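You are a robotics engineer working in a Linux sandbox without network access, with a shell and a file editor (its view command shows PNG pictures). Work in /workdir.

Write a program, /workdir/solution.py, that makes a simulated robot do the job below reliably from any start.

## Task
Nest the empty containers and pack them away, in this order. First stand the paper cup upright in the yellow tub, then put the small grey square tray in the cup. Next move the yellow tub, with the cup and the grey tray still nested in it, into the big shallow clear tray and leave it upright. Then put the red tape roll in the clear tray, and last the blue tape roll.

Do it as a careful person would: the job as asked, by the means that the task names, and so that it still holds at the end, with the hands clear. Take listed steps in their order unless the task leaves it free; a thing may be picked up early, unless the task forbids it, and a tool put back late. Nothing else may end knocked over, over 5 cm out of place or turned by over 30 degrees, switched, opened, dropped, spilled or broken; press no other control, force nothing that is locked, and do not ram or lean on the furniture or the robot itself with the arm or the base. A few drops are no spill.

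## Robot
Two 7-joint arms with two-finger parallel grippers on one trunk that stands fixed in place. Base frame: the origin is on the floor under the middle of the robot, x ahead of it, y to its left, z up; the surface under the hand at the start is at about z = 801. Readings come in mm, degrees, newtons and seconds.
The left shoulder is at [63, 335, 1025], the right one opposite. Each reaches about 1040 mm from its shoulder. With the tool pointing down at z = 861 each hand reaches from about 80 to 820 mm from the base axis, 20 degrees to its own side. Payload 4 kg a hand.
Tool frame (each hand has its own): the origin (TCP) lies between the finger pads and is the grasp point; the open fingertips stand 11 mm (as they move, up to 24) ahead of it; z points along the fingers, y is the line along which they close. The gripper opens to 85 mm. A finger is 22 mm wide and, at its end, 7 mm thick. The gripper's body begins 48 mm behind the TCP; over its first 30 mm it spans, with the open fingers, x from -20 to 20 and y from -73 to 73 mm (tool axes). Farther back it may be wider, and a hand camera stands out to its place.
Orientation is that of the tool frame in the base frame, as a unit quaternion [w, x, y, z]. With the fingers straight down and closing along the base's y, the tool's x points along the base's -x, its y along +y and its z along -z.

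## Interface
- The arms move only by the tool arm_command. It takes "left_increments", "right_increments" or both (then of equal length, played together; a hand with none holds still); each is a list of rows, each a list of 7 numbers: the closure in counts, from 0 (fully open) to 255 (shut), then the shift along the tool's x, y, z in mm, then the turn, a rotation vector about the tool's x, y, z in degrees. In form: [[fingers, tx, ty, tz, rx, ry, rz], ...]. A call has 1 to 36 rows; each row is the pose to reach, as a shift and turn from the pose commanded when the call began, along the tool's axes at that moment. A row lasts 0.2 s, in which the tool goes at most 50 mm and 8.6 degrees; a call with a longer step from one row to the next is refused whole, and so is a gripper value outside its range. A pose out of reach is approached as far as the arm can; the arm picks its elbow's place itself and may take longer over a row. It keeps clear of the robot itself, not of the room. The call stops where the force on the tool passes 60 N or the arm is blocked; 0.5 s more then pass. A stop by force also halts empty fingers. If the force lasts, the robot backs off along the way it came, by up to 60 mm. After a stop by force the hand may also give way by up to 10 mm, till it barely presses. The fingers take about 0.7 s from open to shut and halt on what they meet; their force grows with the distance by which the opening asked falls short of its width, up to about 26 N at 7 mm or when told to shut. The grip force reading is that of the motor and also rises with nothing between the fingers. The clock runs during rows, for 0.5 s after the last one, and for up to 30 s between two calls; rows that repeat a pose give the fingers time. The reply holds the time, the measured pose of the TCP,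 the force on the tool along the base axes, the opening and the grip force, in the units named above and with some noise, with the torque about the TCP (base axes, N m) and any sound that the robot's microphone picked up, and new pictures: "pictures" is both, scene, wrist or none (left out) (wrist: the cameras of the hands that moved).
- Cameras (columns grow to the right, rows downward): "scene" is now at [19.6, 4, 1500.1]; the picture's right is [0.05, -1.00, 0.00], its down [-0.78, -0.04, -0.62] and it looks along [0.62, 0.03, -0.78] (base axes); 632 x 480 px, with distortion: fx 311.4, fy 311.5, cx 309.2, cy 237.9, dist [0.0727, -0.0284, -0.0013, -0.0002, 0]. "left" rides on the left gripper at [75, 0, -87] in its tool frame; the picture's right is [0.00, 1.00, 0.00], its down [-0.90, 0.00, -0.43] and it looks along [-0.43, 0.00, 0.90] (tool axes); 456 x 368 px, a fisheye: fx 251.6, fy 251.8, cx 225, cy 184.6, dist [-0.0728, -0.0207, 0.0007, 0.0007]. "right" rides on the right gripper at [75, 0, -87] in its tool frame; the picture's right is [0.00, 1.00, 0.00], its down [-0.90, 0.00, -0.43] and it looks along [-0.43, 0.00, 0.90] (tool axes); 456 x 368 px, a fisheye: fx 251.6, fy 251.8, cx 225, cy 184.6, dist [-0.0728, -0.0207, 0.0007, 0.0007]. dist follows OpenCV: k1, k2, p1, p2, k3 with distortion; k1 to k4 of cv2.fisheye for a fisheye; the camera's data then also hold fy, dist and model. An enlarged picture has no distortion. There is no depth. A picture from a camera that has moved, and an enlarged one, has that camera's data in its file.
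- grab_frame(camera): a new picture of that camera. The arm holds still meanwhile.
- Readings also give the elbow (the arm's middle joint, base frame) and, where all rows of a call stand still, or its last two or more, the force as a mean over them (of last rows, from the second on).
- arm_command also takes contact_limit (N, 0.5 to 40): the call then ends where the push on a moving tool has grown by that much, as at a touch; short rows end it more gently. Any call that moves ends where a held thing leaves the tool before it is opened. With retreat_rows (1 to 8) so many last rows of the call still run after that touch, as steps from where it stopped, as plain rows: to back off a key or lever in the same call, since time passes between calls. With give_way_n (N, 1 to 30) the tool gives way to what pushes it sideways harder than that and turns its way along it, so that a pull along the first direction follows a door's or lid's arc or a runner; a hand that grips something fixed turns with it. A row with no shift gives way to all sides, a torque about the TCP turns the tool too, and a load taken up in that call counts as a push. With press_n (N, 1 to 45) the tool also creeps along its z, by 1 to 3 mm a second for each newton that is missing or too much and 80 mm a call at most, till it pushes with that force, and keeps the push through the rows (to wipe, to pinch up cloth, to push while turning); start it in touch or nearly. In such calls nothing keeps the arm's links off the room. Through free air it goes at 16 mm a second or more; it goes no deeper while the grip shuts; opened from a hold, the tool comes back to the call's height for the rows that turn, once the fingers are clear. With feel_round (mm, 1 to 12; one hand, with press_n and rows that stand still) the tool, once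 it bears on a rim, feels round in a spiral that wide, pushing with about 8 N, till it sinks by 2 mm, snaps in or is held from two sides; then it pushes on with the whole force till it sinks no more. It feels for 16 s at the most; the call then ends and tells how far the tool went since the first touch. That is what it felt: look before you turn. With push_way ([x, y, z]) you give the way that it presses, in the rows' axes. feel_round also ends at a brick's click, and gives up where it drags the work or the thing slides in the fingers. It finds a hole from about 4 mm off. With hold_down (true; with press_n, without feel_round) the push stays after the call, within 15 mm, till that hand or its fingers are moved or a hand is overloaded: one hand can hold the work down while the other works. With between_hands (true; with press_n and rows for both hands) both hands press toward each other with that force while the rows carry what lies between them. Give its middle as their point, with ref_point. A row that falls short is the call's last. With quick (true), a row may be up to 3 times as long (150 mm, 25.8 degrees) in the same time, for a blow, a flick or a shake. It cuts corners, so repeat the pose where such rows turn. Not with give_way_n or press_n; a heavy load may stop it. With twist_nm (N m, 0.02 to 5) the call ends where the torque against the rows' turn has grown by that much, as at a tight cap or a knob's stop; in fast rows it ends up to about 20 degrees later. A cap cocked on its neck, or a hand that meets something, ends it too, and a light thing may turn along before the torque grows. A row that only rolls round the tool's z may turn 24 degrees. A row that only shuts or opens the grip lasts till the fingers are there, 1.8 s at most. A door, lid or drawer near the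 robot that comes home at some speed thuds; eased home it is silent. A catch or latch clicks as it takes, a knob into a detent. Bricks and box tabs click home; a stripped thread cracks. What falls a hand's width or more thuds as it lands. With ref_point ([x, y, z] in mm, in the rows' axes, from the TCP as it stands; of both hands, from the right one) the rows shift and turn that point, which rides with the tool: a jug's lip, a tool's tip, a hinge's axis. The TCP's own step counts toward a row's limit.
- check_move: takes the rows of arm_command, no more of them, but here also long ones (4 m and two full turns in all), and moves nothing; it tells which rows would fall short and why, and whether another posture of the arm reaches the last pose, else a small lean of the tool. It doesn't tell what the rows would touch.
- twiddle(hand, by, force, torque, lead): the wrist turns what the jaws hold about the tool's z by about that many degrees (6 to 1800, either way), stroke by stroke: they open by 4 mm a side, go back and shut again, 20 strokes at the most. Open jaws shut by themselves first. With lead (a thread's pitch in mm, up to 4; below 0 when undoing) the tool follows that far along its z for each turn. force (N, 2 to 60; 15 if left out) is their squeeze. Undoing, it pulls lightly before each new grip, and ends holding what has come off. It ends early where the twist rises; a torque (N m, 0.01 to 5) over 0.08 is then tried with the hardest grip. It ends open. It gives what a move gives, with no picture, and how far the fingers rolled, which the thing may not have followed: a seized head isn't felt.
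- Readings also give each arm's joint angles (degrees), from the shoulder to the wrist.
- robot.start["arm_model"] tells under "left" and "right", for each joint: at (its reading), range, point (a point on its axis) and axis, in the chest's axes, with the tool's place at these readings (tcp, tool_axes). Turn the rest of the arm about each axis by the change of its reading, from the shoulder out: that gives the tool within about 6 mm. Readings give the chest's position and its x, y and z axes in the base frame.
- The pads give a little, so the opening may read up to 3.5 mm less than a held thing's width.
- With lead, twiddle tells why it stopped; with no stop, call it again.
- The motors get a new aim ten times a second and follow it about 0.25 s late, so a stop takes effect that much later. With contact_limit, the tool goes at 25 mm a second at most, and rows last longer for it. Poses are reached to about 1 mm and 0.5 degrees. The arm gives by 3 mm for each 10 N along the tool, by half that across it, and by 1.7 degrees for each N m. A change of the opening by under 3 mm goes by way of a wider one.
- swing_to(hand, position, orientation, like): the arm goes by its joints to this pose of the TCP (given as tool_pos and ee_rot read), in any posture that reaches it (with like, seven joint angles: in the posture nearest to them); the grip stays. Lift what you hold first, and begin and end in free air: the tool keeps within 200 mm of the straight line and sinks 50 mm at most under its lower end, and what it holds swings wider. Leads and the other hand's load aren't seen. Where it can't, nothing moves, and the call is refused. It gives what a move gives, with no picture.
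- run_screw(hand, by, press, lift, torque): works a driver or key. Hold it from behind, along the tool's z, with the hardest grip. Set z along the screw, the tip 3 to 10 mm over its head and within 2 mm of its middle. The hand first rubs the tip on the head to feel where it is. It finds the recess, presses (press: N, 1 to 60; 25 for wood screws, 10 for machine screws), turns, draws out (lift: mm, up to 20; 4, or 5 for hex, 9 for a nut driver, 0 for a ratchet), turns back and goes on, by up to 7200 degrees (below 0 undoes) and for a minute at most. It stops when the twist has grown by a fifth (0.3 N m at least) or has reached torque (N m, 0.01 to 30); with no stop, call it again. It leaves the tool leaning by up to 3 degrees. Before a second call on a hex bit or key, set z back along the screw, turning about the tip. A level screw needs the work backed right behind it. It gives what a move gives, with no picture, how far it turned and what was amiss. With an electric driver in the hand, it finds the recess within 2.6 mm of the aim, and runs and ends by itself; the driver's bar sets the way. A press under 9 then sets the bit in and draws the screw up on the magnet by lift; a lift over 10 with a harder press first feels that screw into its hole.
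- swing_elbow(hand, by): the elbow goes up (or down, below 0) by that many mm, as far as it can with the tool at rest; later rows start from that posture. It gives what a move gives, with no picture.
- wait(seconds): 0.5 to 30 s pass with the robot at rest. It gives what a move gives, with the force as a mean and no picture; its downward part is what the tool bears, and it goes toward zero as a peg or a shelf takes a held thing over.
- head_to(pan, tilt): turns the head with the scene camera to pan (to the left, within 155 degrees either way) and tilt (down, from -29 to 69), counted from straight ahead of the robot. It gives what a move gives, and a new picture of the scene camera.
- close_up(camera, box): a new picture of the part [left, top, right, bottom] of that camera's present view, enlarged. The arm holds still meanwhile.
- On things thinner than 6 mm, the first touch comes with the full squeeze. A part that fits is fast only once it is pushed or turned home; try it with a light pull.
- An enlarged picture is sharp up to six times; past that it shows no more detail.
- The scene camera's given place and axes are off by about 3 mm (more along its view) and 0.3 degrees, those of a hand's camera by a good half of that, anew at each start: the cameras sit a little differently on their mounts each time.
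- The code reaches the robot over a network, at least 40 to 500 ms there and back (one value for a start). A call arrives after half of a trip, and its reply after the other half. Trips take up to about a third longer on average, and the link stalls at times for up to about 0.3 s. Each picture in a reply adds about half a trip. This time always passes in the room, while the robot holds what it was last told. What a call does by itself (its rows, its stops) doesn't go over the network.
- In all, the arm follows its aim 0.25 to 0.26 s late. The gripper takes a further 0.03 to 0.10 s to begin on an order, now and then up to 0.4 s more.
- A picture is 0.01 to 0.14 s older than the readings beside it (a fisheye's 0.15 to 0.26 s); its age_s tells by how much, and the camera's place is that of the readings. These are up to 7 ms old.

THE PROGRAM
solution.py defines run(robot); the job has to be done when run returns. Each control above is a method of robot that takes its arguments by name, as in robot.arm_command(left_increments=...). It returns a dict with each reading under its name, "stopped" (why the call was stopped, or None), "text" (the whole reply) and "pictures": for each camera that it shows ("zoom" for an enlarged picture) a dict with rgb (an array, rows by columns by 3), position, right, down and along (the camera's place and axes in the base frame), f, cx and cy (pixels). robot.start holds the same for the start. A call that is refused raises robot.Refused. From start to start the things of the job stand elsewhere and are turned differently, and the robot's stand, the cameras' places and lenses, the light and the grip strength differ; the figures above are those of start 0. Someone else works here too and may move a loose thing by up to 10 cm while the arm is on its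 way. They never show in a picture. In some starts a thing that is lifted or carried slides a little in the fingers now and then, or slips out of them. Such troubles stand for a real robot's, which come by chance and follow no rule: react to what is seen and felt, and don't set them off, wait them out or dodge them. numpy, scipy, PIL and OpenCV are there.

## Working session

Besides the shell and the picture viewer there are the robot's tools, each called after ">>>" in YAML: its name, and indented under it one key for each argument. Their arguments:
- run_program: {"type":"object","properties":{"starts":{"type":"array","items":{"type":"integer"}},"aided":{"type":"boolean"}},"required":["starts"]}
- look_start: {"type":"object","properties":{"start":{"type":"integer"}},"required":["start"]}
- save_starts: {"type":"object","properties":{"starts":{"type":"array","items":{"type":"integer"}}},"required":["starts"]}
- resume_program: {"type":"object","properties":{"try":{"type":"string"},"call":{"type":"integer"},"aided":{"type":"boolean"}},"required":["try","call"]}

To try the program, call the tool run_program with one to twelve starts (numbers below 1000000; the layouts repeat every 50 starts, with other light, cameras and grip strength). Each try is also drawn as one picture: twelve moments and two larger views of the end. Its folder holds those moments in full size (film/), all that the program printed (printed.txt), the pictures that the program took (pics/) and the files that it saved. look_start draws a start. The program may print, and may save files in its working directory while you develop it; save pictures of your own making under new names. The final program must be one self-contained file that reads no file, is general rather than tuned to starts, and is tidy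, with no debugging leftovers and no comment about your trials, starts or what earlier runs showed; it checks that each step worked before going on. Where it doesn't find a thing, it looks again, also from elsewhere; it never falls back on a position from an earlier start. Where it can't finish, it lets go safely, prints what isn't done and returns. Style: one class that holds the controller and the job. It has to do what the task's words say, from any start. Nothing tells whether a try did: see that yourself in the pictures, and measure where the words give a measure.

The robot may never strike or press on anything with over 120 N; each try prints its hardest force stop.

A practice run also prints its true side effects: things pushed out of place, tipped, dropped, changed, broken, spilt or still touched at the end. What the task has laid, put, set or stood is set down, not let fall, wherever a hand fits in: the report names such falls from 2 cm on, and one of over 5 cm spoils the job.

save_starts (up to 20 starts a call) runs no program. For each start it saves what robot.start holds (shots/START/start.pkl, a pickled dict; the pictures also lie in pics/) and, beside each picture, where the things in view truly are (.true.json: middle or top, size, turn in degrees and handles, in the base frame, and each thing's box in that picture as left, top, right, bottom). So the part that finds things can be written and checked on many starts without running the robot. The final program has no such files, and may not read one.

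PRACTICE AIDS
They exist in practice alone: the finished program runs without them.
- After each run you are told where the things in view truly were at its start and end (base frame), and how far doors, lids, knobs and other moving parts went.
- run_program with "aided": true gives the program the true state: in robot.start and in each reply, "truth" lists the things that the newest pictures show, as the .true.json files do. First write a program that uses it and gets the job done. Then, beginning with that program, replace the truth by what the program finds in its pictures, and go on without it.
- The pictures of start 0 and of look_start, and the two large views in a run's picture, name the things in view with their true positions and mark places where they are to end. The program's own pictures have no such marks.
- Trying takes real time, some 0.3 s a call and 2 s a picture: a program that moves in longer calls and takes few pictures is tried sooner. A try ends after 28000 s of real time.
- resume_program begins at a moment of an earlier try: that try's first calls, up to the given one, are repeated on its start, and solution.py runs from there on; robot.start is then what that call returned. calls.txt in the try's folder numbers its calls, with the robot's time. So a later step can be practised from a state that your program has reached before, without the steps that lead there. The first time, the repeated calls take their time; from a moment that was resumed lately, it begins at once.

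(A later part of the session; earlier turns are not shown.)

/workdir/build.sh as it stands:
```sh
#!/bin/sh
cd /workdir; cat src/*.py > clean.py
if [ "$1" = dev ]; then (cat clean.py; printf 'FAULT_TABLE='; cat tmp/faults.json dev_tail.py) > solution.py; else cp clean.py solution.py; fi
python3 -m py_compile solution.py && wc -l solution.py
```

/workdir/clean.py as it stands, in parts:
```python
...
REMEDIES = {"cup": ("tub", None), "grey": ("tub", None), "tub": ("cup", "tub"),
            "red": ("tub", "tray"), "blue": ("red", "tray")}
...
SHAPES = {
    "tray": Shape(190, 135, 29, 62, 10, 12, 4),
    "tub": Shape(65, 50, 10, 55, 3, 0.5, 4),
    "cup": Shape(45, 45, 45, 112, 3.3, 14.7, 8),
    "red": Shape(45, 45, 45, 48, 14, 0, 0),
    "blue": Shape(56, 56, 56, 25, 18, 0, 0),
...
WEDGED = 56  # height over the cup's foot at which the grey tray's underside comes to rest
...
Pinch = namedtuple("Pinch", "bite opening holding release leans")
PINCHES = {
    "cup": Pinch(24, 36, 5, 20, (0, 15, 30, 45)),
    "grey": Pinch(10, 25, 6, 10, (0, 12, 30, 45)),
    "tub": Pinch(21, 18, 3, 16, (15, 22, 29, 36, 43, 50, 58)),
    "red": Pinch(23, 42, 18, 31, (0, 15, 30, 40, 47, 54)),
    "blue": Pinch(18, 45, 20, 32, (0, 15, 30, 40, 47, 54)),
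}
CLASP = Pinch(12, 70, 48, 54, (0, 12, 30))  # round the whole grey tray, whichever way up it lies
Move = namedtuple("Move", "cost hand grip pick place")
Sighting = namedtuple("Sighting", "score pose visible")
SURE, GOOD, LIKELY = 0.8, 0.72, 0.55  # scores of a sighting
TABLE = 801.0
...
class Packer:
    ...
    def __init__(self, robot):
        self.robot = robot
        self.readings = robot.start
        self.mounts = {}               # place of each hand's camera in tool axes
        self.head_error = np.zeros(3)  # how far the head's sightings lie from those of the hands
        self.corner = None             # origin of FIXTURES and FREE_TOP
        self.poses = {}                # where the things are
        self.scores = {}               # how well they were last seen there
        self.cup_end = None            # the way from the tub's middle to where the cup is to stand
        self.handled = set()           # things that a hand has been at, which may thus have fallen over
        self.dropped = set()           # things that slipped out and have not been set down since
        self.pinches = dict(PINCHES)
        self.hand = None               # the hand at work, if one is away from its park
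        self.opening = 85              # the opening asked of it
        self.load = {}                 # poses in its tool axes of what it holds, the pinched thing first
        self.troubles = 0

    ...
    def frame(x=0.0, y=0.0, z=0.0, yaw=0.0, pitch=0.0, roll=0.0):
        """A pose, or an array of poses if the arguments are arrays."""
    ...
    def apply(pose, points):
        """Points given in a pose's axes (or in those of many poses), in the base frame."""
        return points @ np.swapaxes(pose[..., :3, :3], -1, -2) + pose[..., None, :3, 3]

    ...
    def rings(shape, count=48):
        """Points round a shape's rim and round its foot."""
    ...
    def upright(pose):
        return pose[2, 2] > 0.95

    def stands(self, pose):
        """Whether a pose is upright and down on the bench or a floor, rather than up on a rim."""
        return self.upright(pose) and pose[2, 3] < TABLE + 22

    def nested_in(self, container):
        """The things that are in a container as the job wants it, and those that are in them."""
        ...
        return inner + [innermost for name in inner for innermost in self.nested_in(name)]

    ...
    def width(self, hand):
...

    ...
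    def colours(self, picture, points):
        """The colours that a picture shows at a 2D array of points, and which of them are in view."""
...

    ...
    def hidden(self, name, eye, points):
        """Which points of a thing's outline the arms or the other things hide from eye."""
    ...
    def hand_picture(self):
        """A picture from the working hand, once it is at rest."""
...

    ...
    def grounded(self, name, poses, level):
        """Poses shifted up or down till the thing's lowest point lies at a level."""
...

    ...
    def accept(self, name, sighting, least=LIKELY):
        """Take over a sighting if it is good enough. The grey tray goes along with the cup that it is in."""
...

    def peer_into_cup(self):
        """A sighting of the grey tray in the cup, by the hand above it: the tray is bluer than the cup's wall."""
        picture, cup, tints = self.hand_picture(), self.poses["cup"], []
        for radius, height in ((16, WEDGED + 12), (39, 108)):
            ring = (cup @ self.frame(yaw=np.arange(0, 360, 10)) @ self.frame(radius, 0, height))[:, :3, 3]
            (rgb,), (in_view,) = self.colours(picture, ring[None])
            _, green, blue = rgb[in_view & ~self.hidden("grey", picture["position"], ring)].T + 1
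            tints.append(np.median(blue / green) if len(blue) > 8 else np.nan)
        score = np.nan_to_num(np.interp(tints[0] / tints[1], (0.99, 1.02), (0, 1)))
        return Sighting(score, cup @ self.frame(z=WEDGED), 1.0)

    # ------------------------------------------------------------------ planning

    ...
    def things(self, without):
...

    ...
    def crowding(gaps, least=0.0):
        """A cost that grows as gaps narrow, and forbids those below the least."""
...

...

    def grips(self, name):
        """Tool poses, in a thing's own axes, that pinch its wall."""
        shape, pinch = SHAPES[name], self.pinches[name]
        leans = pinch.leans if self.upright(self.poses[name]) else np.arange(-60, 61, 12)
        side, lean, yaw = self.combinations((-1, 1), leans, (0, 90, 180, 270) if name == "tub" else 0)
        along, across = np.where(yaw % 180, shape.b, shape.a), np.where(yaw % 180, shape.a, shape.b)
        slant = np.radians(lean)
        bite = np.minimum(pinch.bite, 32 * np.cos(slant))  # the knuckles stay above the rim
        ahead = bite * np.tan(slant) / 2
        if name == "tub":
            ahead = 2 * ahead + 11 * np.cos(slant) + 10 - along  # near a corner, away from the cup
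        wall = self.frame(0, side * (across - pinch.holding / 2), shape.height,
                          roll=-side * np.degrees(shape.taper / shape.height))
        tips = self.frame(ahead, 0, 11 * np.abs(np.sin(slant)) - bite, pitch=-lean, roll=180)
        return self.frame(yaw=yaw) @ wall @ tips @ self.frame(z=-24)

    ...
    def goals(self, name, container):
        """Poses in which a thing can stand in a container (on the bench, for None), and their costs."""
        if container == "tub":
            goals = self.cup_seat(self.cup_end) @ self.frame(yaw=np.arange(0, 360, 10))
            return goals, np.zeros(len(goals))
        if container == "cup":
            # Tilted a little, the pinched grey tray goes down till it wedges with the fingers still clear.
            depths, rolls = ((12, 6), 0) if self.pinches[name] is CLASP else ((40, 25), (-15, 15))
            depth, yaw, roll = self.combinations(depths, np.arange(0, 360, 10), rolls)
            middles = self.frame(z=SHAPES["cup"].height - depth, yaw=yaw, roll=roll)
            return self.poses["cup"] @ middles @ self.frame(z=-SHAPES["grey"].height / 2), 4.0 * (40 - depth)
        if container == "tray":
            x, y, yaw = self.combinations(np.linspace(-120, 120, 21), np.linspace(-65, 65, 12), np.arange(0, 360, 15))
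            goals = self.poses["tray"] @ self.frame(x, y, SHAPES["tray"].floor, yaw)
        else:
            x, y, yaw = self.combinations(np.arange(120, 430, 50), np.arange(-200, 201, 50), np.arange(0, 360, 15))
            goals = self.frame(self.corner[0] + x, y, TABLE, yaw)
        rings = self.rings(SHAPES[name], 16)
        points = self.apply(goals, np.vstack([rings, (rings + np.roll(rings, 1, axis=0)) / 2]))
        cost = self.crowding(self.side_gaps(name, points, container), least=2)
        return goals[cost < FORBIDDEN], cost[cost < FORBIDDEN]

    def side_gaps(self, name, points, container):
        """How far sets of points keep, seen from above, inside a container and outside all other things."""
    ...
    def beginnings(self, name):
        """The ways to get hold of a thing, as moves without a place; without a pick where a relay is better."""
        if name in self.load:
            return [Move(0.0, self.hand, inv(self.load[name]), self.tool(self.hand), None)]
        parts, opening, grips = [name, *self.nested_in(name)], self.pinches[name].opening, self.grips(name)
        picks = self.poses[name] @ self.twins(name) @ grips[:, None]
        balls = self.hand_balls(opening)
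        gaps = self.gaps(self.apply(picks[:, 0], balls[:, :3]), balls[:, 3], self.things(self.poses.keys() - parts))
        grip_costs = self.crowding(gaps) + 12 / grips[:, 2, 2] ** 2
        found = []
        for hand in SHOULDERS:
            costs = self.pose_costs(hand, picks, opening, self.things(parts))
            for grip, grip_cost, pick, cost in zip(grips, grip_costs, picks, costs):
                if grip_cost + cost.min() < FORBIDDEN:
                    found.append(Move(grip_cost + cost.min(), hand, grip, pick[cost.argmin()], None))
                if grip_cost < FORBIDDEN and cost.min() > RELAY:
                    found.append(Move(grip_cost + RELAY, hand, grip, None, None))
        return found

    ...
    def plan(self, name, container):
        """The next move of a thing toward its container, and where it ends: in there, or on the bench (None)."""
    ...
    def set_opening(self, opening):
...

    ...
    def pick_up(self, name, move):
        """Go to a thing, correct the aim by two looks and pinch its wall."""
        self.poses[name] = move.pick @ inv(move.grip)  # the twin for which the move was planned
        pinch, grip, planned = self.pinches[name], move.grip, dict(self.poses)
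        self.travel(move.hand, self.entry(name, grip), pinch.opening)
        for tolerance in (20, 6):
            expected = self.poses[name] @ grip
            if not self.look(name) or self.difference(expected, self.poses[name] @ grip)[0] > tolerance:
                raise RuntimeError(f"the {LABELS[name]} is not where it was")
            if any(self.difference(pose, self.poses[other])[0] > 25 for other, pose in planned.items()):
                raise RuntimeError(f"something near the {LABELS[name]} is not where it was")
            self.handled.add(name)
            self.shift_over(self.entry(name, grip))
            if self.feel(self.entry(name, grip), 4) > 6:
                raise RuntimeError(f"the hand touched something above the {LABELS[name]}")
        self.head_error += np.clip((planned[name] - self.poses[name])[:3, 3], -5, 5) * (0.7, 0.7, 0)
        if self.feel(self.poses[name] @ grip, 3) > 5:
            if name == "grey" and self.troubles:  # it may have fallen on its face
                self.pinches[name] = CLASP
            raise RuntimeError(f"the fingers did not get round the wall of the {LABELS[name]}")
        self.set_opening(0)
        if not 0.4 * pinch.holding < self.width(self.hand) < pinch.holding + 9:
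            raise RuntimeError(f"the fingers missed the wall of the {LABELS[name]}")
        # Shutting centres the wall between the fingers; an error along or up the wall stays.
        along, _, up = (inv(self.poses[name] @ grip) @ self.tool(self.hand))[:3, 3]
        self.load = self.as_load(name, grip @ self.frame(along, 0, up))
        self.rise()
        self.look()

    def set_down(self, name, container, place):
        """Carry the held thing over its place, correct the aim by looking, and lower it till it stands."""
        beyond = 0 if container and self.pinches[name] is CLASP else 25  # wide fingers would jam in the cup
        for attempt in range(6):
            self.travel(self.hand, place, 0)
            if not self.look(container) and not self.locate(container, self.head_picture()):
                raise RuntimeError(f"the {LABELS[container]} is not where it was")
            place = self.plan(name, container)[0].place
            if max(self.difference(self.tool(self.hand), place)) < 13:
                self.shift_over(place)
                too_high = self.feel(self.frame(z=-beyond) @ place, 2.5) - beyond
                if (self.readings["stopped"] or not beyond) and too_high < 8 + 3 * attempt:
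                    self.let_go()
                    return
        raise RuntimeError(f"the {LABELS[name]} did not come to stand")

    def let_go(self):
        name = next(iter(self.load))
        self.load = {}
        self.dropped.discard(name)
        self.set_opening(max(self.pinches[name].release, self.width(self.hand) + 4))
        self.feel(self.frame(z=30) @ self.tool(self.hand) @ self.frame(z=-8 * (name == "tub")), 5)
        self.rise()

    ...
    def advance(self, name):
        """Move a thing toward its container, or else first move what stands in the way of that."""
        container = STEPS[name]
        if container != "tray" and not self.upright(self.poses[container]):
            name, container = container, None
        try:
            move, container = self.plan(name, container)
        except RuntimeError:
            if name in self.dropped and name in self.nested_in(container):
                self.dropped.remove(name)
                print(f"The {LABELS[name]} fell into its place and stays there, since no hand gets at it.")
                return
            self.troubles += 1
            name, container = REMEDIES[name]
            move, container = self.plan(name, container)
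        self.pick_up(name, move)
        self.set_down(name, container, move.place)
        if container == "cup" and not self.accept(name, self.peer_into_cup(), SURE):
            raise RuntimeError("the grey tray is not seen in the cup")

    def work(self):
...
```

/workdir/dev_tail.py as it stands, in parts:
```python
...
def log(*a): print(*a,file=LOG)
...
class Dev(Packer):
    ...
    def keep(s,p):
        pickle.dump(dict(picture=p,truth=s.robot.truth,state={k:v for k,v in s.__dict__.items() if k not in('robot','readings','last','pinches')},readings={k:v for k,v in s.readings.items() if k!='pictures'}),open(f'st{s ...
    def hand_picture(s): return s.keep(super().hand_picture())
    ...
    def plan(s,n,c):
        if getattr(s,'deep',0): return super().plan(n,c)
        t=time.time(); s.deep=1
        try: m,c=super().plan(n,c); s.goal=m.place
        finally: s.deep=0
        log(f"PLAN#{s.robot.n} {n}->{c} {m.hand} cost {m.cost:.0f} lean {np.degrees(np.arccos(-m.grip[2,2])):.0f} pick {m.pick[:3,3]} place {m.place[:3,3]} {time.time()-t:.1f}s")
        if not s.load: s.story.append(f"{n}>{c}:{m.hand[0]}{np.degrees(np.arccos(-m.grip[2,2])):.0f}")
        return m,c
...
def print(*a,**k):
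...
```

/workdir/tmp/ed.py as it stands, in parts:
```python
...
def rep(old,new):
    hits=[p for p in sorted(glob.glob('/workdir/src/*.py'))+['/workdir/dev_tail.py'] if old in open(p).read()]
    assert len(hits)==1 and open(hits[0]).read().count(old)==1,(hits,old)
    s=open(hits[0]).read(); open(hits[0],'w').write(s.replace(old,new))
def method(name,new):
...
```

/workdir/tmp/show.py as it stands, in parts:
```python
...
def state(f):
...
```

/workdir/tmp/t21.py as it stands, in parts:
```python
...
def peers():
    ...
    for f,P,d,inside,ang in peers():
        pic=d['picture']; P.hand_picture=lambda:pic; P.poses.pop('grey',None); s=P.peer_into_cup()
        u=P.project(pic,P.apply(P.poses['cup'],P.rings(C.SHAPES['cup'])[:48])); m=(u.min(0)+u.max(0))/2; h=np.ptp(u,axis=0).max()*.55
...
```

```bash
cd /workdir/tmp && cat > e31.py <<'EOF'
from ed import *
import glob,re
method('peer_into_cup','''    def peer_into_cup(self):
        """A sighting of the grey tray in the cup, by the hand above it: an empty cup has no edges at right angles."""
        picture, wedged = self.hand_picture(), self.poses["cup"] @ self.frame(z=WEDGED)
        points = (wedged @ self.frame(*np.mgrid[-36:37, -36:37], SHAPES["grey"].height))[..., :3, 3]
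        rgb, seen = self.colours(picture, points)
        seen[seen] = ~self.hidden("grey", picture["position"], points[seen])
        fine, coarse = (cv2.GaussianBlur(np.log(rgb.mean(2) + 10), (0, 0), blur) for blur in (1.0, 2.5))
        slope_x, slope_y = np.gradient(fine - coarse)
        slopes = (slope_x + 1j * slope_y)[cv2.erode(seen.astype(np.uint8), np.ones((7, 7))) > 0]
        squareness = abs((np.abs(slopes) * np.exp(4j * np.angle(slopes))).sum()) / max(len(slopes), 1500)
        return Sighting(np.interp(squareness, (0.002, 0.0045), (0, 1)), wedged, seen.mean())
''')
rep('''        if container == "cup" and not self.accept(name, self.peer_into_cup(), SURE):
''','''        if container == "cup" and not self.accept(name, self.peer_into_cup(), SURE):
            del self.poses[name]
''')
rep('''CLASP = Pinch(12, 70, 48, 54, (0, 12, 30))  # round the whole grey tray, whichever way up it lies
''','''# How a fallen thing whose wall cannot be pinched is clasped near its foot; the bite counts from its axis.
CLASPS = {"cup": Pinch(15, 85, 66, 80, range(-105, 106, 15)), "grey": Pinch(4, 70, 48, 54, range(-105, 106, 15))}
''')
rep('''        self.pinches = dict(PINCHES)
''','''        self.clasped = set()           # things that are to be clasped rather than pinched
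''')
rep('''self.pinches[name] is CLASP else ((40''','''name in self.clasped else ((40''')
rep('''container and self.pinches[name] is CLASP''','''container and name in self.clasped''')
rep('''                self.pinches[name] = CLASP
''','''                self.clasped.add(name)
''')
for p in glob.glob('/workdir/src/*.py'):
    s=open(p).read(); open(p,'w').write(re.sub(r'self\.pinches\[(\w+)\]',r'self.pinch(\1)',s))
rep('''    def grips(self, name):
        """Tool poses, in a thing's own axes, that pinch its wall."""
        shape, pinch = SHAPES[name], self.pinch(name)
''','''    def pinch(self, name):
        return (CLASPS if name in self.clasped else PINCHES)[name]

    def grips(self, name):
        """Tool poses, in a thing's own axes, that pinch its wall or clasp it."""
        shape, pinch = SHAPES[name], self.pinch(name)
        if name in self.clasped:
            return self.frame(z=min(shape.height / 2, 22), pitch=pinch.leans, roll=180) @ self.frame(z=pinch.bite - 24)
''')
rep('''            goals = self.frame(self.corner[0] + x, y, TABLE, yaw)
''','''            goals = self.frame(self.corner[0] + x, y, TABLE, yaw)
            if name in self.clasped and not self.upright(self.poses[name]):
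                tilt = 90 - np.degrees(SHAPES[name].taper / SHAPES[name].height)
                goals = np.concatenate(goals @ self.grounded(name, self.frame(pitch=[[tilt], [-tilt]]), 0))
''')
rep('''        cost = self.crowding(self.side_gaps(name, points, container), least=2)
''','''        cost = self.crowding(self.side_gaps(name, points, container), least=2)
        cost += 60 * (norm(goals[:, :2, 2], axis=1) + goals[:, 0, 2])  # what lies is to open toward the robot
''')
rep('''        self.dropped.discard(name)
        self.set_opening(max(self.pinch(name).release, self.width(self.hand) + 4))
''','''        self.set_opening(min(max(self.pinch(name).release, self.width(self.hand) + 4), 85))
        self.dropped.discard(name)
        self.clasped.discard(name)
''')
rep('''            if name in self.dropped and name in self.nested_in(container):
''','''            if name in self.dropped and name in self.nested_in(container) and self.stands(self.poses[name]):
''')
rep('''            name, container = REMEDIES[name]
''','''            if name in CLASPS.keys() - self.clasped and not self.upright(self.poses[name]):
                self.clasped.add(name)
            else:
                self.clasped.discard(name)
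                name, container = REMEDIES[name]
''')
rep("('robot','readings','last','pinches')","('robot','readings','last')")
rep('''s.story.append(f"{n}>{c}:''','''s.story.append(f"{n.upper() if n in s.clasped else n}>{c}:''')
EOF
python3 e31.py && cd .. && ./build.sh dev && cd tmp && cat > t26.py <<'EOF'
from t21 import *
R={0:[],1:[]}
for f,P,d,inside,ang in peers():
    if 'tub' in P.load or not f[14:17]>'011': continue
    P.hand_picture=lambda:d['picture']; R[int(inside)].append(P.peer_into_cup().score)
for k in R: print(k,len(R[k]),np.percentile(R[k],[0,1,50,99,100]))
EOF
python3 t26.py; cat p5.py; cat > p6.py <<'EOF'
from show import *
import time
np.set_printoptions(precision=1,suppress=True,linewidth=200)
rng=np.random.default_rng(int(sys.argv[1]))
for trial in range(int(sys.argv[2])):
  for n in sys.argv[3:]:
    P,d=state('/workdir/runs/019_start%d/st011.pkl'%(200+trial%10)) if 0 else state(sorted(__import__('glob').glob('/workdir/runs/019_start%d/st*.pkl'%(200+trial%10)))[1])
    P.hand=None; P.load={}
    while True:
        yaw=rng.uniform(-180,180); xy=P.poses['tub'][:2,3]+rng.uniform(-200,250,2)
        T=P.grounded(n,P.frame(*xy,0,yaw,90-np.degrees(C.SHAPES[n].taper/C.SHAPES[n].height))@P.frame(yaw=90*(n=='tub')),C.TABLE)
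        if P.side_gaps(n,P.apply(T[None],P.rings(C.SHAPES[n])),None).min()>15 and xy[0]>P.corner[0]+50: break
    P.poses[n]=T; s=f'{n} {xy} yaw {yaw:.0f}:'
    for k in range(4):
        try:
            try: m,c=P.plan(n,None)
            except RuntimeError:
                if n not in C.CLASPS: raise
                P.clasped.add(n); m,c=P.plan(n,None)
        except RuntimeError: s+=' FAIL'; break
        T=P.poses[n]=m.place@np.linalg.inv(m.grip); s+=f" {'clasp' if P.clasped else 'pinch'} {m.hand[0]} {m.cost:.0f}"; P.clasped=set()
        if P.upright(T): break
        s+=f' ->{np.degrees(np.arctan2(T[1,2],T[0,2])):.0f}'
    print(s)
EOF
python3 p6.py 0 12 cup grey
```

```text
1192 solution.py
0 274 [0.         0.         0.         0.00155032 0.31526055]
1 135 [1. 1. 1. 1. 1.]
exec(open('tmp/p1.py').read().split("def play")[0])
L=[layout(i) for i in range(20)]
def rand(seed):
    g=np.random.default_rng(seed); P=Packer(R); B=L[g.integers(20)]; P.corner=B.corner
    for n in SHAPES:
        for _ in range(999):
            S=L[g.integers(20)]; T=P.frame(*(S.poses[n][:2,3]-S.corner+P.corner+g.normal(0,25,2)),801,g.uniform(0,360))
            pts=P.apply(T,P.rings(SHAPES[n])); pts=np.vstack([pts,(pts+np.roll(pts,1,0))/2])
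            if pts[:,0].min()<P.corner[0] or pts[:,1].min()<P.corner[1]+10 or T[0,3]>1010: continue
            if P.gaps(pts,0,P.furniture('left')).min()<30: continue
            if P.side_gaps(n,pts[None],None).min()>35: break
        P.poses[n]=T
    return P
def play(P):
    out=[]
    for _ in range(12):
        op=[n for n,c in STEPS.items() if n not in P.nested_in(c)]
        if not op: return ' '.join(out)
        n=op[0]
        try: m,c=P.plan(n,STEPS[n])
        except RuntimeError as e:
            out.append(f'{n}:REMEDY'); n,c=REMEDIES[n]
            try: m,c=P.plan(n,c)
            except RuntimeError as e: break
        for k,v in P.as_load(n,m.grip).items(): P.poses[k]=m.place@v
        out.append(f"{n}{'' if c else '>RELAY'}:{m.hand[0]}{np.degrees(np.arccos(-m.grip[2,2])):.0f}/{m.cost:.0f}")
    return ' '.join(out)+' FAIL'
if __name__=='__main__':
    for i in range(int(sys.argv[1]),int(sys.argv[2])):
        P=rand(i); d=' '.join(f"{n} {P.poses[n][0,3]:.0f},{P.poses[n][1,3]:.0f}"+(f"/{np.degrees(np.arctan2(P.poses[n][1,0],P.poses[n][0,0]))%180:.0f}" if n in('tub','tray') else '') for n in SHAPES)
        print(i,play(P),'|',d,flush=True)
cup [589.3 155.5] yaw 38: pinch l 96
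grey [628.2 -87.9] yaw 157: pinch l 160
cup [780.3 116.6] yaw -117: pinch r 112
grey [693.7 164.2] yaw -135: clasp r 80 ->-165 pinch r 209
cup [582.7 287.4] yaw -5: FAIL
grey [284.7 147.5] yaw 140: clasp l 204 ->180 pinch l 157
cup [614.2  -4.9] yaw -94: FAIL
grey [643.7 133.1] yaw -108: pinch l 215
cup [515.9 111.5] yaw 162: pinch r 142
grey [547.1 124.2] yaw -1: pinch l 244
cup [405.   91.5] yaw 156: pinch r 154
grey [ 788.9 -230. ] yaw 154: pinch l 104
cup [787.7 236.8] yaw 131: pinch l 149
grey [783.9 206.5] yaw -126: pinch r 183
cup [609.   98.7] yaw 14: FAIL
grey [ 733.4 -313.1] yaw -170: pinch r 161
cup [630.2 179.9] yaw 93: pinch l 131
grey [593.1 196.5] yaw -56: pinch l 203
cup [651.   93.8] yaw -31: FAIL
grey [ 664.6 -122.7] yaw 34: clasp r 305 ->120 clasp l 105 ->165 pinch l 121
cup [670.5 -69.7] yaw -34: FAIL
grey [448.  284.3] yaw 116: clasp l 136 ->165 pinch l 136
cup [556.2 -91.6] yaw -176: pinch r 137
grey [515.1 189.2] yaw 55: pinch l 166
```

```bash
cd /workdir/tmp && cat > e32.py <<'EOF'
from ed import *
rep('''        gaps = self.gaps(self.apply(picks[:, 0], balls[:, :3]), balls[:, 3], self.things(self.poses.keys() - parts))
        grip_costs = self.crowding(gaps) + 12 / grips[:, 2, 2] ** 2
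''','''        near = [(SHAPES[part], self.poses[part]) for part in parts if part not in self.clasped]
        gaps = self.gaps(self.apply(picks[:, 0], balls[:, :3]), balls[:, 3], near)
        grip_costs = self.crowding(gaps) + 12 / np.maximum(grips[:, 2, 2] ** 2, 0.25)
''')
EOF
python3 e32.py && cd .. && ./build.sh dev && cd tmp && python3 p6.py 0 12 cup; python3 p6.py 1 14 red blue tub | grep -c FAIL;  python3 p6.py 1 14 red blue tub | grep FAIL
```

```text
1193 solution.py
cup [589.3 155.5] yaw 38: pinch l 95
cup [ 759.  -125.8] yaw 157: pinch l 57
cup [570.9 110.7] yaw -117: pinch r 71
cup [410.  -18.5] yaw -72: pinch r 119
cup [481.5 219.3] yaw 42: pinch l 66
cup [753.6 183.8] yaw -5: clasp l 124 ->-105 pinch r 153
cup [448.4  86.5] yaw 140: pinch r 120
cup [ 804.1 -293.9] yaw -94: clasp r 101 ->180 pinch l 166
cup [467.1 -35.6] yaw -59: pinch r 98
cup [706.8 -23.8] yaw -108: pinch r 146
cup [468.1 251.9] yaw 162: pinch r 160
cup [630.1 226.6] yaw -1: clasp l 105 ->-120 clasp r 57 ->180 pinch r 127
8
tub [615.9  47.3] yaw -61: FAIL
tub [718.1 116.5] yaw 166: FAIL
tub [424.9 114. ] yaw -154: FAIL
tub [555.1 -71.1] yaw -49: FAIL
tub [699.5 -61.2] yaw 2: FAIL
tub [ 586.3 -215.9] yaw -112: FAIL
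tub [744.1 -14. ] yaw -76: FAIL
tub [261.1 -46.6] yaw -163: FAIL
```

```bash
cd /workdir/tmp && cat > p7.py <<'EOF'
from show import *
import glob
np.set_printoptions(precision=0,suppress=True,linewidth=200)
P,d=state(sorted(glob.glob('/workdir/runs/019_start201/st*.pkl'))[1]); P.hand=None
n='tub'
for side in (90,0):
 for xy in ((500,0),(700,100),(750,-150),(950,-150)):
  s=''
  for yaw in range(0,360,30):
    P.poses={n:P.grounded(n,P.frame(*xy,0,yaw,90)@P.frame(yaw=side),C.TABLE)}
    b=[m for m in P.beginnings(n) if m.pick is not None]
    try: m,c=P.plan(n,None); s+=f' {yaw}:{m.cost:.0f}'
    except RuntimeError: s+=f' {yaw}:X{len(b)}'
  print(side,xy,s)
EOF
python3 p7.py
```

```text
90 (500, 0)  0:X0 30:116 60:165 90:155 120:155 150:X0 180:X0 210:X0 240:161 270:160 300:176 330:126
90 (700, 100)  0:X0 30:X0 60:191 90:X0 120:X0 150:X0 180:X0 210:X0 240:198 270:X0 300:X0 330:X0
90 (750, -150)  0:X0 30:X0 60:X0 90:X0 120:X0 150:X0 180:X0 210:X0 240:X0 270:X0 300:X0 330:X0
90 (950, -150)  0:X0 30:X0 60:X0 90:X0 120:X0 150:X0 180:X0 210:X0 240:X0 270:X0 300:X0 330:X0
0 (500, 0)  0:X0 30:131 60:168 90:X0 120:157 150:X0 180:X0 210:X0 240:169 270:X0 300:177 330:134
0 (700, 100)  0:X0 30:X0 60:X0 90:X0 120:X0 150:X0 180:X0 210:X0 240:201 270:X0 300:X0 330:X0
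0 (750, -150)  0:X0 30:X0 60:X0 90:X0 120:X0 150:X0 180:X0 210:X0 240:X0 270:X0 300:X0 330:X0
0 (950, -150)  0:X0 30:X0 60:X0 90:X0 120:X0 150:X0 180:X0 210:X0 240:X0 270:X0 300:X0 330:X0
```

```bash
cd /workdir/tmp && cat > e33.py <<'EOF'
from ed import *
rep('''            ahead = 2 * ahead + 11 * np.cos(slant) + 10 - along  # near a corner, away from the cup
''','''            ahead = 2 * ahead - np.copysign(along - 11 * np.cos(slant) - 10, lean)  # near a corner, away from the cup
''')
EOF
python3 e33.py && cd .. && ./build.sh dev && cd tmp && python3 p7.py
```

```text
1193 solution.py
90 (500, 0)  0:X0 30:116 60:165 90:155 120:155 150:120 180:X4 210:173 240:161 270:160 300:176 330:126
90 (700, 100)  0:X0 30:X0 60:191 90:X0 120:X2 150:93 180:140 210:77 240:118 270:X1 300:X0 330:X0
90 (750, -150)  0:X0 30:X0 60:X0 90:X1 120:102 150:61 180:122 210:114 240:X1 270:X0 300:X0 330:X0
90 (950, -150)  0:X0 30:X0 60:X0 90:X0 120:X0 150:49 180:79 210:96 240:X0 270:X0 300:X0 330:X0
0 (500, 0)  0:X0 30:131 60:168 90:X2 120:157 150:116 180:X4 210:161 240:169 270:X2 300:177 330:134
0 (700, 100)  0:X0 30:X0 60:X0 90:X0 120:X2 150:92 180:125 210:79 240:111 270:X1 300:X0 330:X0
0 (750, -150)  0:X0 30:X0 60:X0 90:X0 120:108 150:62 180:116 210:114 240:X1 270:X0 300:X0 330:X0
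0 (950, -150)  0:X0 30:X0 60:X0 90:X0 120:X0 150:47 180:76 210:104 240:X0 270:X0 300:X0 330:X0
```

```bash
cd /workdir && echo '{"157":[["grey",65]],"210":[["cup",70]],"211":[["cup",60]],"212":[["cup",100]],"213":[["grey",60]],"214":[["grey",70]],"215":[["tub",150]],"216":[["tub",200]],"217":[["cup",105]],"218":[["grey",50]],"219":[["tub",110]]}' > tmp/faults.json && ./build.sh dev
```

```text
1193 solution.py
```

>>> run_program:
  starts: [157,210,211,212,213,214,215,216,217,218,219]
  aided: true

```text
start 157: the program ran to its end; ended at 394 s after 232 calls; force stops 0; side effects: none; picture: runs/020_start157/film.png
truly, at the start (base frame, mm): paper cup middle [437.0, -351.0, 858.0], turned -124.0 degrees; count tub top [603.0, -122.0, 805.0], turned 89.0 degrees; bracket tray middle [584.0, 227.0, 809.0], turned 179.0 degrees; yellow parts tub middle [603.0, -122.0, 829.0], turned 89.0 degrees; tub tray top [918.0, -59.0, 805.0], turned -155.0 degrees; tape roll middle [736.0, 238.0, 825.0], turned 86.0 degrees; clear top tray middle [918.0, -59.0, 832.0], turned -155.0 degrees; masking tape middle [409.0, -165.0, 814.0], turned -44.0 degrees
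truly, at the end (base frame, mm): paper cup middle [923.0, -18.0, 866.0], turned -78.0 degrees; count tub top [922.0, -37.0, 809.0], turned 100.0 degrees; bracket tray middle [923.0, -17.0, 874.0], turned -173.0 degrees; yellow parts tub middle [922.0, -37.0, 833.0], turned 100.0 degrees; tub tray top [918.0, -59.0, 805.0], turned -155.0 degrees; tape roll middle [859.0, -159.0, 829.0], turned 66.0 degrees; clear top tray middle [918.0, -59.0, 832.0], turned -155.0 degrees; masking tape middle [797.0, -56.0, 818.0], turned -58.0 degrees
Looking again: the grey tray slipped out of the fingers.
Looking again: the blue tape roll slipped out of the fingers.
cup>tub:r17 grey>cup:l12 DROP grey>cup:l12 tub>tray:r36 red>tray:r40 blue>tray:r15 blue>tray:r30 | corner [ 339.1 -428. ] room 107 j5 65.1

start 210: the program ran to its end; ended at 435 s after 282 calls; force stops 0; side effects: none; picture: runs/020_start210/film.png
truly, at the start (base frame, mm): paper cup middle [402.0, -252.0, 858.0], turned 67.0 degrees; count tub top [414.0, -41.0, 805.0], turned 103.0 degrees; bracket tray middle [407.0, 137.0, 809.0], turned 9.0 degrees; yellow parts tub middle [414.0, -41.0, 829.0], turned 103.0 degrees; tub tray top [978.0, -143.0, 805.0], turned -125.0 degrees; tape roll middle [712.0, 179.0, 825.0], turned -11.0 degrees; clear top tray middle [978.0, -143.0, 832.0], turned -125.0 degrees; masking tape middle [542.0, -328.0, 814.0], turned 101.0 degrees
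truly, at the end (base frame, mm): paper cup middle [1016.0, -77.0, 866.0], turned 8.0 degrees; count tub top [1018.0, -95.0, 809.0], turned 100.0 degrees; bracket tray middle [1016.0, -78.0, 872.0], turned -92.0 degrees; yellow parts tub middle [1018.0, -95.0, 833.0], turned 100.0 degrees; tub tray top [978.0, -143.0, 805.0], turned -125.0 degrees; tape roll middle [960.0, -259.0, 829.0], turned -42.0 degrees; clear top tray middle [978.0, -143.0, 832.0], turned -125.0 degrees; masking tape middle [901.0, -162.0, 818.0], turned 101.0 degrees
Looking again: the paper cup slipped out of the fingers.
cup>tub:r8 DROP cup>None:r37 cup>tub:r17 grey>cup:l12 tub>None:r29 tub>tray:r58 red>tray:r40 blue>tray:r30 | corner [ 343.4 -476. ] room 106 j5 100.0

start 211: the program ran to its end; ended at 540 s after 287 calls; force stops 0; side effects: none; picture: runs/020_start211/film.png
truly, at the start (base frame, mm): paper cup middle [548.0, -111.0, 858.0], turned 174.0 degrees; count tub top [404.0, -70.0, 805.0], turned 110.0 degrees; bracket tray middle [552.0, 46.0, 809.0], turned -12.0 degrees; yellow parts tub middle [404.0, -70.0, 829.0], turned 110.0 degrees; tub tray top [757.0, -132.0, 805.0], turned 93.0 degrees; tape roll middle [784.0, 248.0, 825.0], turned -89.0 degrees; clear top tray middle [757.0, -132.0, 832.0], turned 93.0 degrees; masking tape middle [455.0, -350.0, 814.0], turned -101.0 degrees
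truly, at the end (base frame, mm): paper cup middle [827.0, -242.0, 866.0], turned -134.0 degrees; count tub top [816.0, -225.0, 809.0], turned 94.0 degrees; bracket tray middle [827.0, -241.0, 873.0], turned -118.0 degrees; yellow parts tub middle [816.0, -225.0, 833.0], turned 94.0 degrees; tub tray top [757.0, -132.0, 805.0], turned 93.0 degrees; tape roll middle [803.0, -23.0, 829.0], turned -106.0 degrees; clear top tray middle [757.0, -132.0, 832.0], turned 93.0 degrees; masking tape middle [716.0, -110.0, 818.0], turned -71.0 degrees
Looking again: the paper cup is not where it was.
Looking again: the paper cup slipped out of the fingers.
Looking again: the yellow tub slipped out of the fingers.
cup>tub:r17 cup>tub:r17 DROP cup>None:r60 cup>tub:l17 grey>cup:l12 tub>tray:r22 tub>tray:r22 red>tray:l30 blue>tray:r15 | corner [ 343.4 -422. ] room 55 j5 57.2

start 212: the program ran to its end; ended at 1155 s after 641 calls; force stops 0; side effects: cup tipped; cup was dropped, not set down; picture: runs/020_start212/film.png
truly, at the start (base frame, mm): paper cup middle [468.0, -373.0, 858.0], turned -10.0 degrees; count tub top [547.0, -144.0, 805.0], turned 116.0 degrees; bracket tray middle [473.0, 67.0, 809.0], turned -150.0 degrees; yellow parts tub middle [547.0, -144.0, 829.0], turned 116.0 degrees; tub tray top [934.0, -141.0, 805.0], turned 120.0 degrees; tape roll middle [704.0, 369.0, 825.0], turned 81.0 degrees; clear top tray middle [934.0, -141.0, 832.0], turned 120.0 degrees; masking tape middle [627.0, -349.0, 814.0], turned 144.0 degrees
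truly, at the end (base frame, mm): paper cup middle [81.0, -371.0, 37.0], turned 64.0 degrees; count tub top [547.0, -144.0, 805.0], turned 116.0 degrees; bracket tray middle [473.0, 67.0, 809.0], turned -150.0 degrees; yellow parts tub middle [547.0, -144.0, 829.0], turned 116.0 degrees; tub tray top [934.0, -141.0, 805.0], turned 120.0 degrees; tape roll middle [704.0, 369.0, 825.0], turned 81.0 degrees; clear top tray middle [934.0, -141.0, 832.0], turned 120.0 degrees; masking tape middle [627.0, -349.0, 814.0], turned 144.0 degrees
Looking again: the paper cup slipped out of the fingers.
Looking again: the paper cup is not where it was.
Looking again: the paper cup is not where it was.
Looking again: the paper cup is not where it was.
Looking again: the paper cup is not where it was.
Looking again: the paper cup is not where it was.
Looking again: the paper cup is not where it was.
Looking again: the paper cup is not where it was.
Looking again: the paper cup is not where it was.
Looking again: the paper cup is not where it was.
Looking again: the paper cup is not where it was.
Looking again: the paper cup is not where it was.
Not done: the paper cup has not been stood in the yellow tub.
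Not done: the grey tray has not been stood in the paper cup.
Not done: the yellow tub has not been stood in the clear tray.
Not done: the red tape roll has not been stood in the clear tray.
Not done: the blue tape roll has not been stood in the clear tray.
cup>tub:r17 DROP cup>None:l8 cup>None:l8 cup>None:l8 cup>None:l8 cup>None:l8 cup>None:l8 cup>None:l8 cup>None:l8 cup>None:l8 cup>None:l8 cup>None:l8 | corner [ 380.3 -424. ] room 113 j5 28.1

start 213: the program ran to its end; ended at 377 s after 247 calls; force stops 0; side effects: none; picture: runs/020_start213/film.png
truly, at the start (base frame, mm): paper cup middle [396.0, -263.0, 858.0], turned -38.0 degrees; count tub top [411.0, 32.0, 805.0], turned 179.0 degrees; bracket tray middle [566.0, 114.0, 809.0], turned 109.0 degrees; yellow parts tub middle [411.0, 32.0, 829.0], turned 179.0 degrees; tub tray top [973.0, -93.0, 805.0], turned 56.0 degrees; tape roll middle [707.0, 304.0, 825.0], turned 74.0 degrees; clear top tray middle [973.0, -93.0, 832.0], turned 56.0 degrees; masking tape middle [596.0, -306.0, 814.0], turned -89.0 degrees
truly, at the end (base frame, mm): paper cup middle [994.0, 19.0, 866.0], turned 88.0 degrees; bracket tray middle [993.0, 19.0, 872.0], turned 63.0 degrees; yellow parts tub middle [975.0, 7.0, 833.0], turned -123.0 degrees; tub tray top [973.0, -93.0, 805.0], turned 56.0 degrees; tape roll middle [995.0, -135.0, 829.0], turned 34.0 degrees; clear top tray middle [973.0, -93.0, 832.0], turned 56.0 degrees; masking tape middle [880.0, -159.0, 818.0], turned -101.0 degrees
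Looking again: the grey tray slipped out of the fingers.
cup>tub:r8 grey>cup:l12 DROP grey>cup:l12 tub>None:l29 tub>tray:l50 red>tray:r54 blue>tray:r30 | corner [ 332.6 -372. ] room 67 j5 51.8

start 214: the program ran to its end; ended at 316 s after 203 calls; force stops 0; side effects: none; picture: runs/020_start214/film.png
truly, at the start (base frame, mm): paper cup middle [402.0, -37.0, 858.0], turned -91.0 degrees; count tub top [415.0, 162.0, 805.0], turned -90.0 degrees; bracket tray middle [433.0, 354.0, 809.0], turned -29.0 degrees; yellow parts tub middle [415.0, 162.0, 829.0], turned -90.0 degrees; tub tray top [801.0, -193.0, 805.0], turned 8.0 degrees; tape roll middle [797.0, 276.0, 825.0], turned 49.0 degrees; clear top tray middle [801.0, -193.0, 832.0], turned 8.0 degrees; masking tape middle [483.0, -289.0, 814.0], turned -66.0 degrees
truly, at the end (base frame, mm): paper cup middle [883.0, -226.0, 866.0], turned -145.0 degrees; count tub top [868.0, -225.0, 809.0], turned -172.0 degrees; bracket tray middle [882.0, -226.0, 872.0], turned 38.0 degrees; yellow parts tub middle [868.0, -225.0, 833.0], turned -172.0 degrees; tub tray top [801.0, -193.0, 805.0], turned 8.0 degrees; tape roll middle [746.0, -134.0, 829.0], turned 14.0 degrees; clear top tray middle [801.0, -193.0, 832.0], turned 8.0 degrees; masking tape middle [701.0, -261.0, 818.0], turned -66.0 degrees
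Looking again: the grey tray slipped out of the fingers.
cup>tub:l17 grey>cup:l12 DROP grey>cup:l12 tub>tray:r22 red>tray:l30 blue>tray:r15 | corner [ 293.5 -374. ] room 87 j5 22.5

start 215: the program ran to its end; ended at 901 s after 462 calls; force stops 0; side effects: cup tipped; count tub tipped; count tub was dropped, not set down; yellow parts tub was let fall 5 cm into its place; picture: runs/020_start215/film.png
truly, at the start (base frame, mm): paper cup middle [407.0, -158.0, 858.0], turned -10.0 degrees; count tub top [392.0, 45.0, 805.0], turned 85.0 degrees; bracket tray middle [444.0, 338.0, 809.0], turned 79.0 degrees; yellow parts tub middle [392.0, 45.0, 829.0], turned 85.0 degrees; tub tray top [880.0, -134.0, 805.0], turned -156.0 degrees; tape roll middle [755.0, 301.0, 825.0], turned 5.0 degrees; clear top tray middle [880.0, -134.0, 832.0], turned -156.0 degrees; masking tape middle [401.0, -326.0, 814.0], turned -130.0 degrees; long spacer block middle [514.0, -486.0, 825.0], turned -90.0 degrees
truly, at the end (base frame, mm): paper cup middle [861.0, -167.0, 844.0], turned 10.0 degrees; count tub top [815.0, -97.0, 855.0], turned 33.0 degrees; yellow parts tub middle [828.0, -117.0, 855.0], turned 33.0 degrees; tub tray top [880.0, -134.0, 805.0], turned -156.0 degrees; tape roll middle [755.0, 301.0, 825.0], turned 5.0 degrees; clear top tray middle [880.0, -134.0, 832.0], turned -156.0 degrees; masking tape middle [401.0, -326.0, 814.0], turned -130.0 degrees
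Looking again: the yellow tub slipped out of the fingers.
Looking again: something near the paper cup is not where it was.
Looking again: something near the paper cup is not where it was.
Looking again: something near the paper cup is not where it was.
Looking again: the paper cup is not where it was.
Looking again: something near the paper cup is not where it was.
Looking again: the paper cup is not where it was.
Not done: the paper cup has not been stood in the yellow tub.
Not done: the grey tray has not been stood in the paper cup.
Not done: the yellow tub has not been stood in the clear tray.
Not done: the red tape roll has not been stood in the clear tray.
Not done: the blue tape roll has not been stood in the clear tray.
cup>tub:r8 grey>cup:l12 tub>tray:r29 DROP cup>None:r25 cup>None:r25 cup>None:r25 cup>None:r25 cup>None:r25 cup>None:r25 | corner [ 284.8 -420. ] room 65 j5 55.0

start 216: the program ran to its end; ended at 482 s after 254 calls; force stops 0; side effects: none; picture: runs/020_start216/film.png
truly, at the start (base frame, mm): paper cup middle [571.0, -169.0, 858.0], turned 19.0 degrees; count tub top [498.0, 36.0, 805.0], turned 71.0 degrees; bracket tray middle [464.0, 212.0, 809.0], turned 119.0 degrees; yellow parts tub middle [498.0, 36.0, 829.0], turned 71.0 degrees; tub tray top [811.0, -203.0, 805.0], turned -91.0 degrees; tape roll middle [636.0, 328.0, 825.0], turned -166.0 degrees; clear top tray middle [811.0, -203.0, 832.0], turned -91.0 degrees; masking tape middle [418.0, -193.0, 814.0], turned 70.0 degrees
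truly, at the end (base frame, mm): paper cup middle [853.0, -322.0, 866.0], turned 9.0 degrees; count tub top [841.0, -312.0, 809.0], turned -1.0 degrees; bracket tray middle [853.0, -321.0, 870.0], turned 164.0 degrees; yellow parts tub middle [841.0, -312.0, 833.0], turned -1.0 degrees; tub tray top [811.0, -203.0, 805.0], turned -91.0 degrees; tape roll middle [867.0, -97.0, 829.0], turned 159.0 degrees; clear top tray middle [811.0, -203.0, 832.0], turned -91.0 degrees; masking tape middle [772.0, -176.0, 818.0], turned 78.0 degrees
Looking again: the yellow tub slipped out of the fingers.
Looking again: the yellow tub slipped out of the fingers.
Looking again: the yellow tub slipped out of the fingers.
cup>tub:r17 grey>cup:l12 tub>tray:r15 tub>tray:r15 tub>tray:r22 DROP tub>tray:r22 red>tray:r40 blue>tray:r15 | corner [ 334.7 -426. ] room 139 j5 22.9

start 217: the program ran to its end; ended at 313 s after 205 calls; force stops 0; side effects: none; picture: runs/020_start217/film.png
truly, at the start (base frame, mm): paper cup middle [484.0, -373.0, 858.0], turned -127.0 degrees; count tub top [527.0, 16.0, 805.0], turned 177.0 degrees; bracket tray middle [475.0, 137.0, 809.0], turned 139.0 degrees; yellow parts tub middle [527.0, 16.0, 829.0], turned 177.0 degrees; tub tray top [902.0, -89.0, 805.0], turned -103.0 degrees; tape roll middle [855.0, 199.0, 825.0], turned -74.0 degrees; clear top tray middle [902.0, -89.0, 832.0], turned -103.0 degrees; masking tape middle [419.0, -173.0, 814.0], turned 23.0 degrees
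truly, at the end (base frame, mm): paper cup middle [874.0, -186.0, 866.0], turned -107.0 degrees; count tub top [851.0, -176.0, 809.0], turned 167.0 degrees; bracket tray middle [874.0, -186.0, 870.0], turned 98.0 degrees; yellow parts tub middle [851.0, -176.0, 833.0], turned 167.0 degrees; tub tray top [902.0, -89.0, 805.0], turned -103.0 degrees; tape roll middle [959.0, -64.0, 829.0], turned -90.0 degrees; clear top tray middle [902.0, -89.0, 832.0], turned -103.0 degrees; masking tape middle [874.0, 27.0, 818.0], turned 67.0 degrees
Looking again: the paper cup slipped out of the fingers.
cup>tub:r17 DROP cup>tub:r17 grey>cup:l12 tub>tray:r22 red>tray:r54 blue>tray:l40 | corner [ 336.9 -424. ] room 92 j5 34.5

start 218: the program ran to its end; ended at 330 s after 214 calls; force stops 0; side effects: none; picture: runs/020_start218/film.png
truly, at the start (base frame, mm): paper cup middle [446.0, 30.0, 858.0], turned -3.0 degrees; count tub top [564.0, 119.0, 805.0], turned -90.0 degrees; bracket tray middle [581.0, 384.0, 809.0], turned -97.0 degrees; yellow parts tub middle [564.0, 119.0, 829.0], turned -90.0 degrees; tub tray top [902.0, -64.0, 805.0], turned 45.0 degrees; tape roll middle [882.0, 345.0, 825.0], turned -26.0 degrees; clear top tray middle [902.0, -64.0, 832.0], turned 45.0 degrees; masking tape middle [407.0, -173.0, 814.0], turned -41.0 degrees
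truly, at the end (base frame, mm): paper cup middle [888.0, -155.0, 866.0], turned -45.0 degrees; bracket tray middle [919.0, -143.0, 930.0], turned -117.0 degrees; yellow parts tub middle [875.0, -168.0, 833.0], turned -134.0 degrees; tub tray top [902.0, -64.0, 805.0], turned 45.0 degrees; tape roll middle [790.0, -102.0, 829.0], turned -61.0 degrees; clear top tray middle [902.0, -64.0, 832.0], turned 45.0 degrees; masking tape middle [893.0, -18.0, 818.0], turned -20.0 degrees
Looking again: the grey tray slipped out of the fingers.
Looking again: the fingers did not get round the wall of the grey tray.
cup>tub:r17 grey>cup:l12 DROP grey>None:l24 tub>tray:r22 red>tray:l40 blue>tray:l40 | corner [ 336.9 -422. ] room 106 j5 25.4

start 219: the program ran to its end; ended at 654 s after 328 calls; force stops 0; side effects: count tub was dropped, not set down; yellow parts tub was let fall 9 cm into its place; picture: runs/020_start219/film.png
truly, at the start (base frame, mm): paper cup middle [644.0, -365.0, 858.0], turned -59.0 degrees; count tub top [507.0, -25.0, 805.0], turned -35.0 degrees; bracket tray middle [480.0, 122.0, 809.0], turned 85.0 degrees; yellow parts tub middle [507.0, -25.0, 829.0], turned -35.0 degrees; tub tray top [915.0, -77.0, 805.0], turned -160.0 degrees; tape roll middle [698.0, 208.0, 825.0], turned 134.0 degrees; clear top tray middle [915.0, -77.0, 832.0], turned -160.0 degrees; masking tape middle [475.0, -385.0, 814.0], turned -21.0 degrees
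truly, at the end (base frame, mm): paper cup middle [837.0, -60.0, 866.0], turned -23.0 degrees; count tub top [839.0, -56.0, 809.0], turned -13.0 degrees; bracket tray middle [837.0, -60.0, 870.0], turned 2.0 degrees; yellow parts tub middle [839.0, -56.0, 833.0], turned -13.0 degrees; tub tray top [915.0, -77.0, 805.0], turned -160.0 degrees; tape roll middle [817.0, -157.0, 829.0], turned 76.0 degrees; clear top tray middle [915.0, -77.0, 832.0], turned -160.0 degrees; masking tape middle [971.0, -89.0, 818.0], turned -11.0 degrees
Looking again: the yellow tub slipped out of the fingers.
The yellow tub fell into its place and stays there, since no hand gets at it.
Looking again: the red tape roll slipped out of the fingers.
Looking again: no clear way into the clear tray.
Looking again: the blue tape roll slipped out of the fingers.
Looking again: the blue tape roll slipped out of the fingers.
cup>tub:r17 grey>cup:l12 tub>tray:l43 DROP red>tray:r47 red>tray:r47 blue>None:l30 blue>tray:r47 blue>tray:r47 blue>tray:r47 blue>tray:r47 | corner [ 371.6 -470. ] room 96 j5 23.5
```

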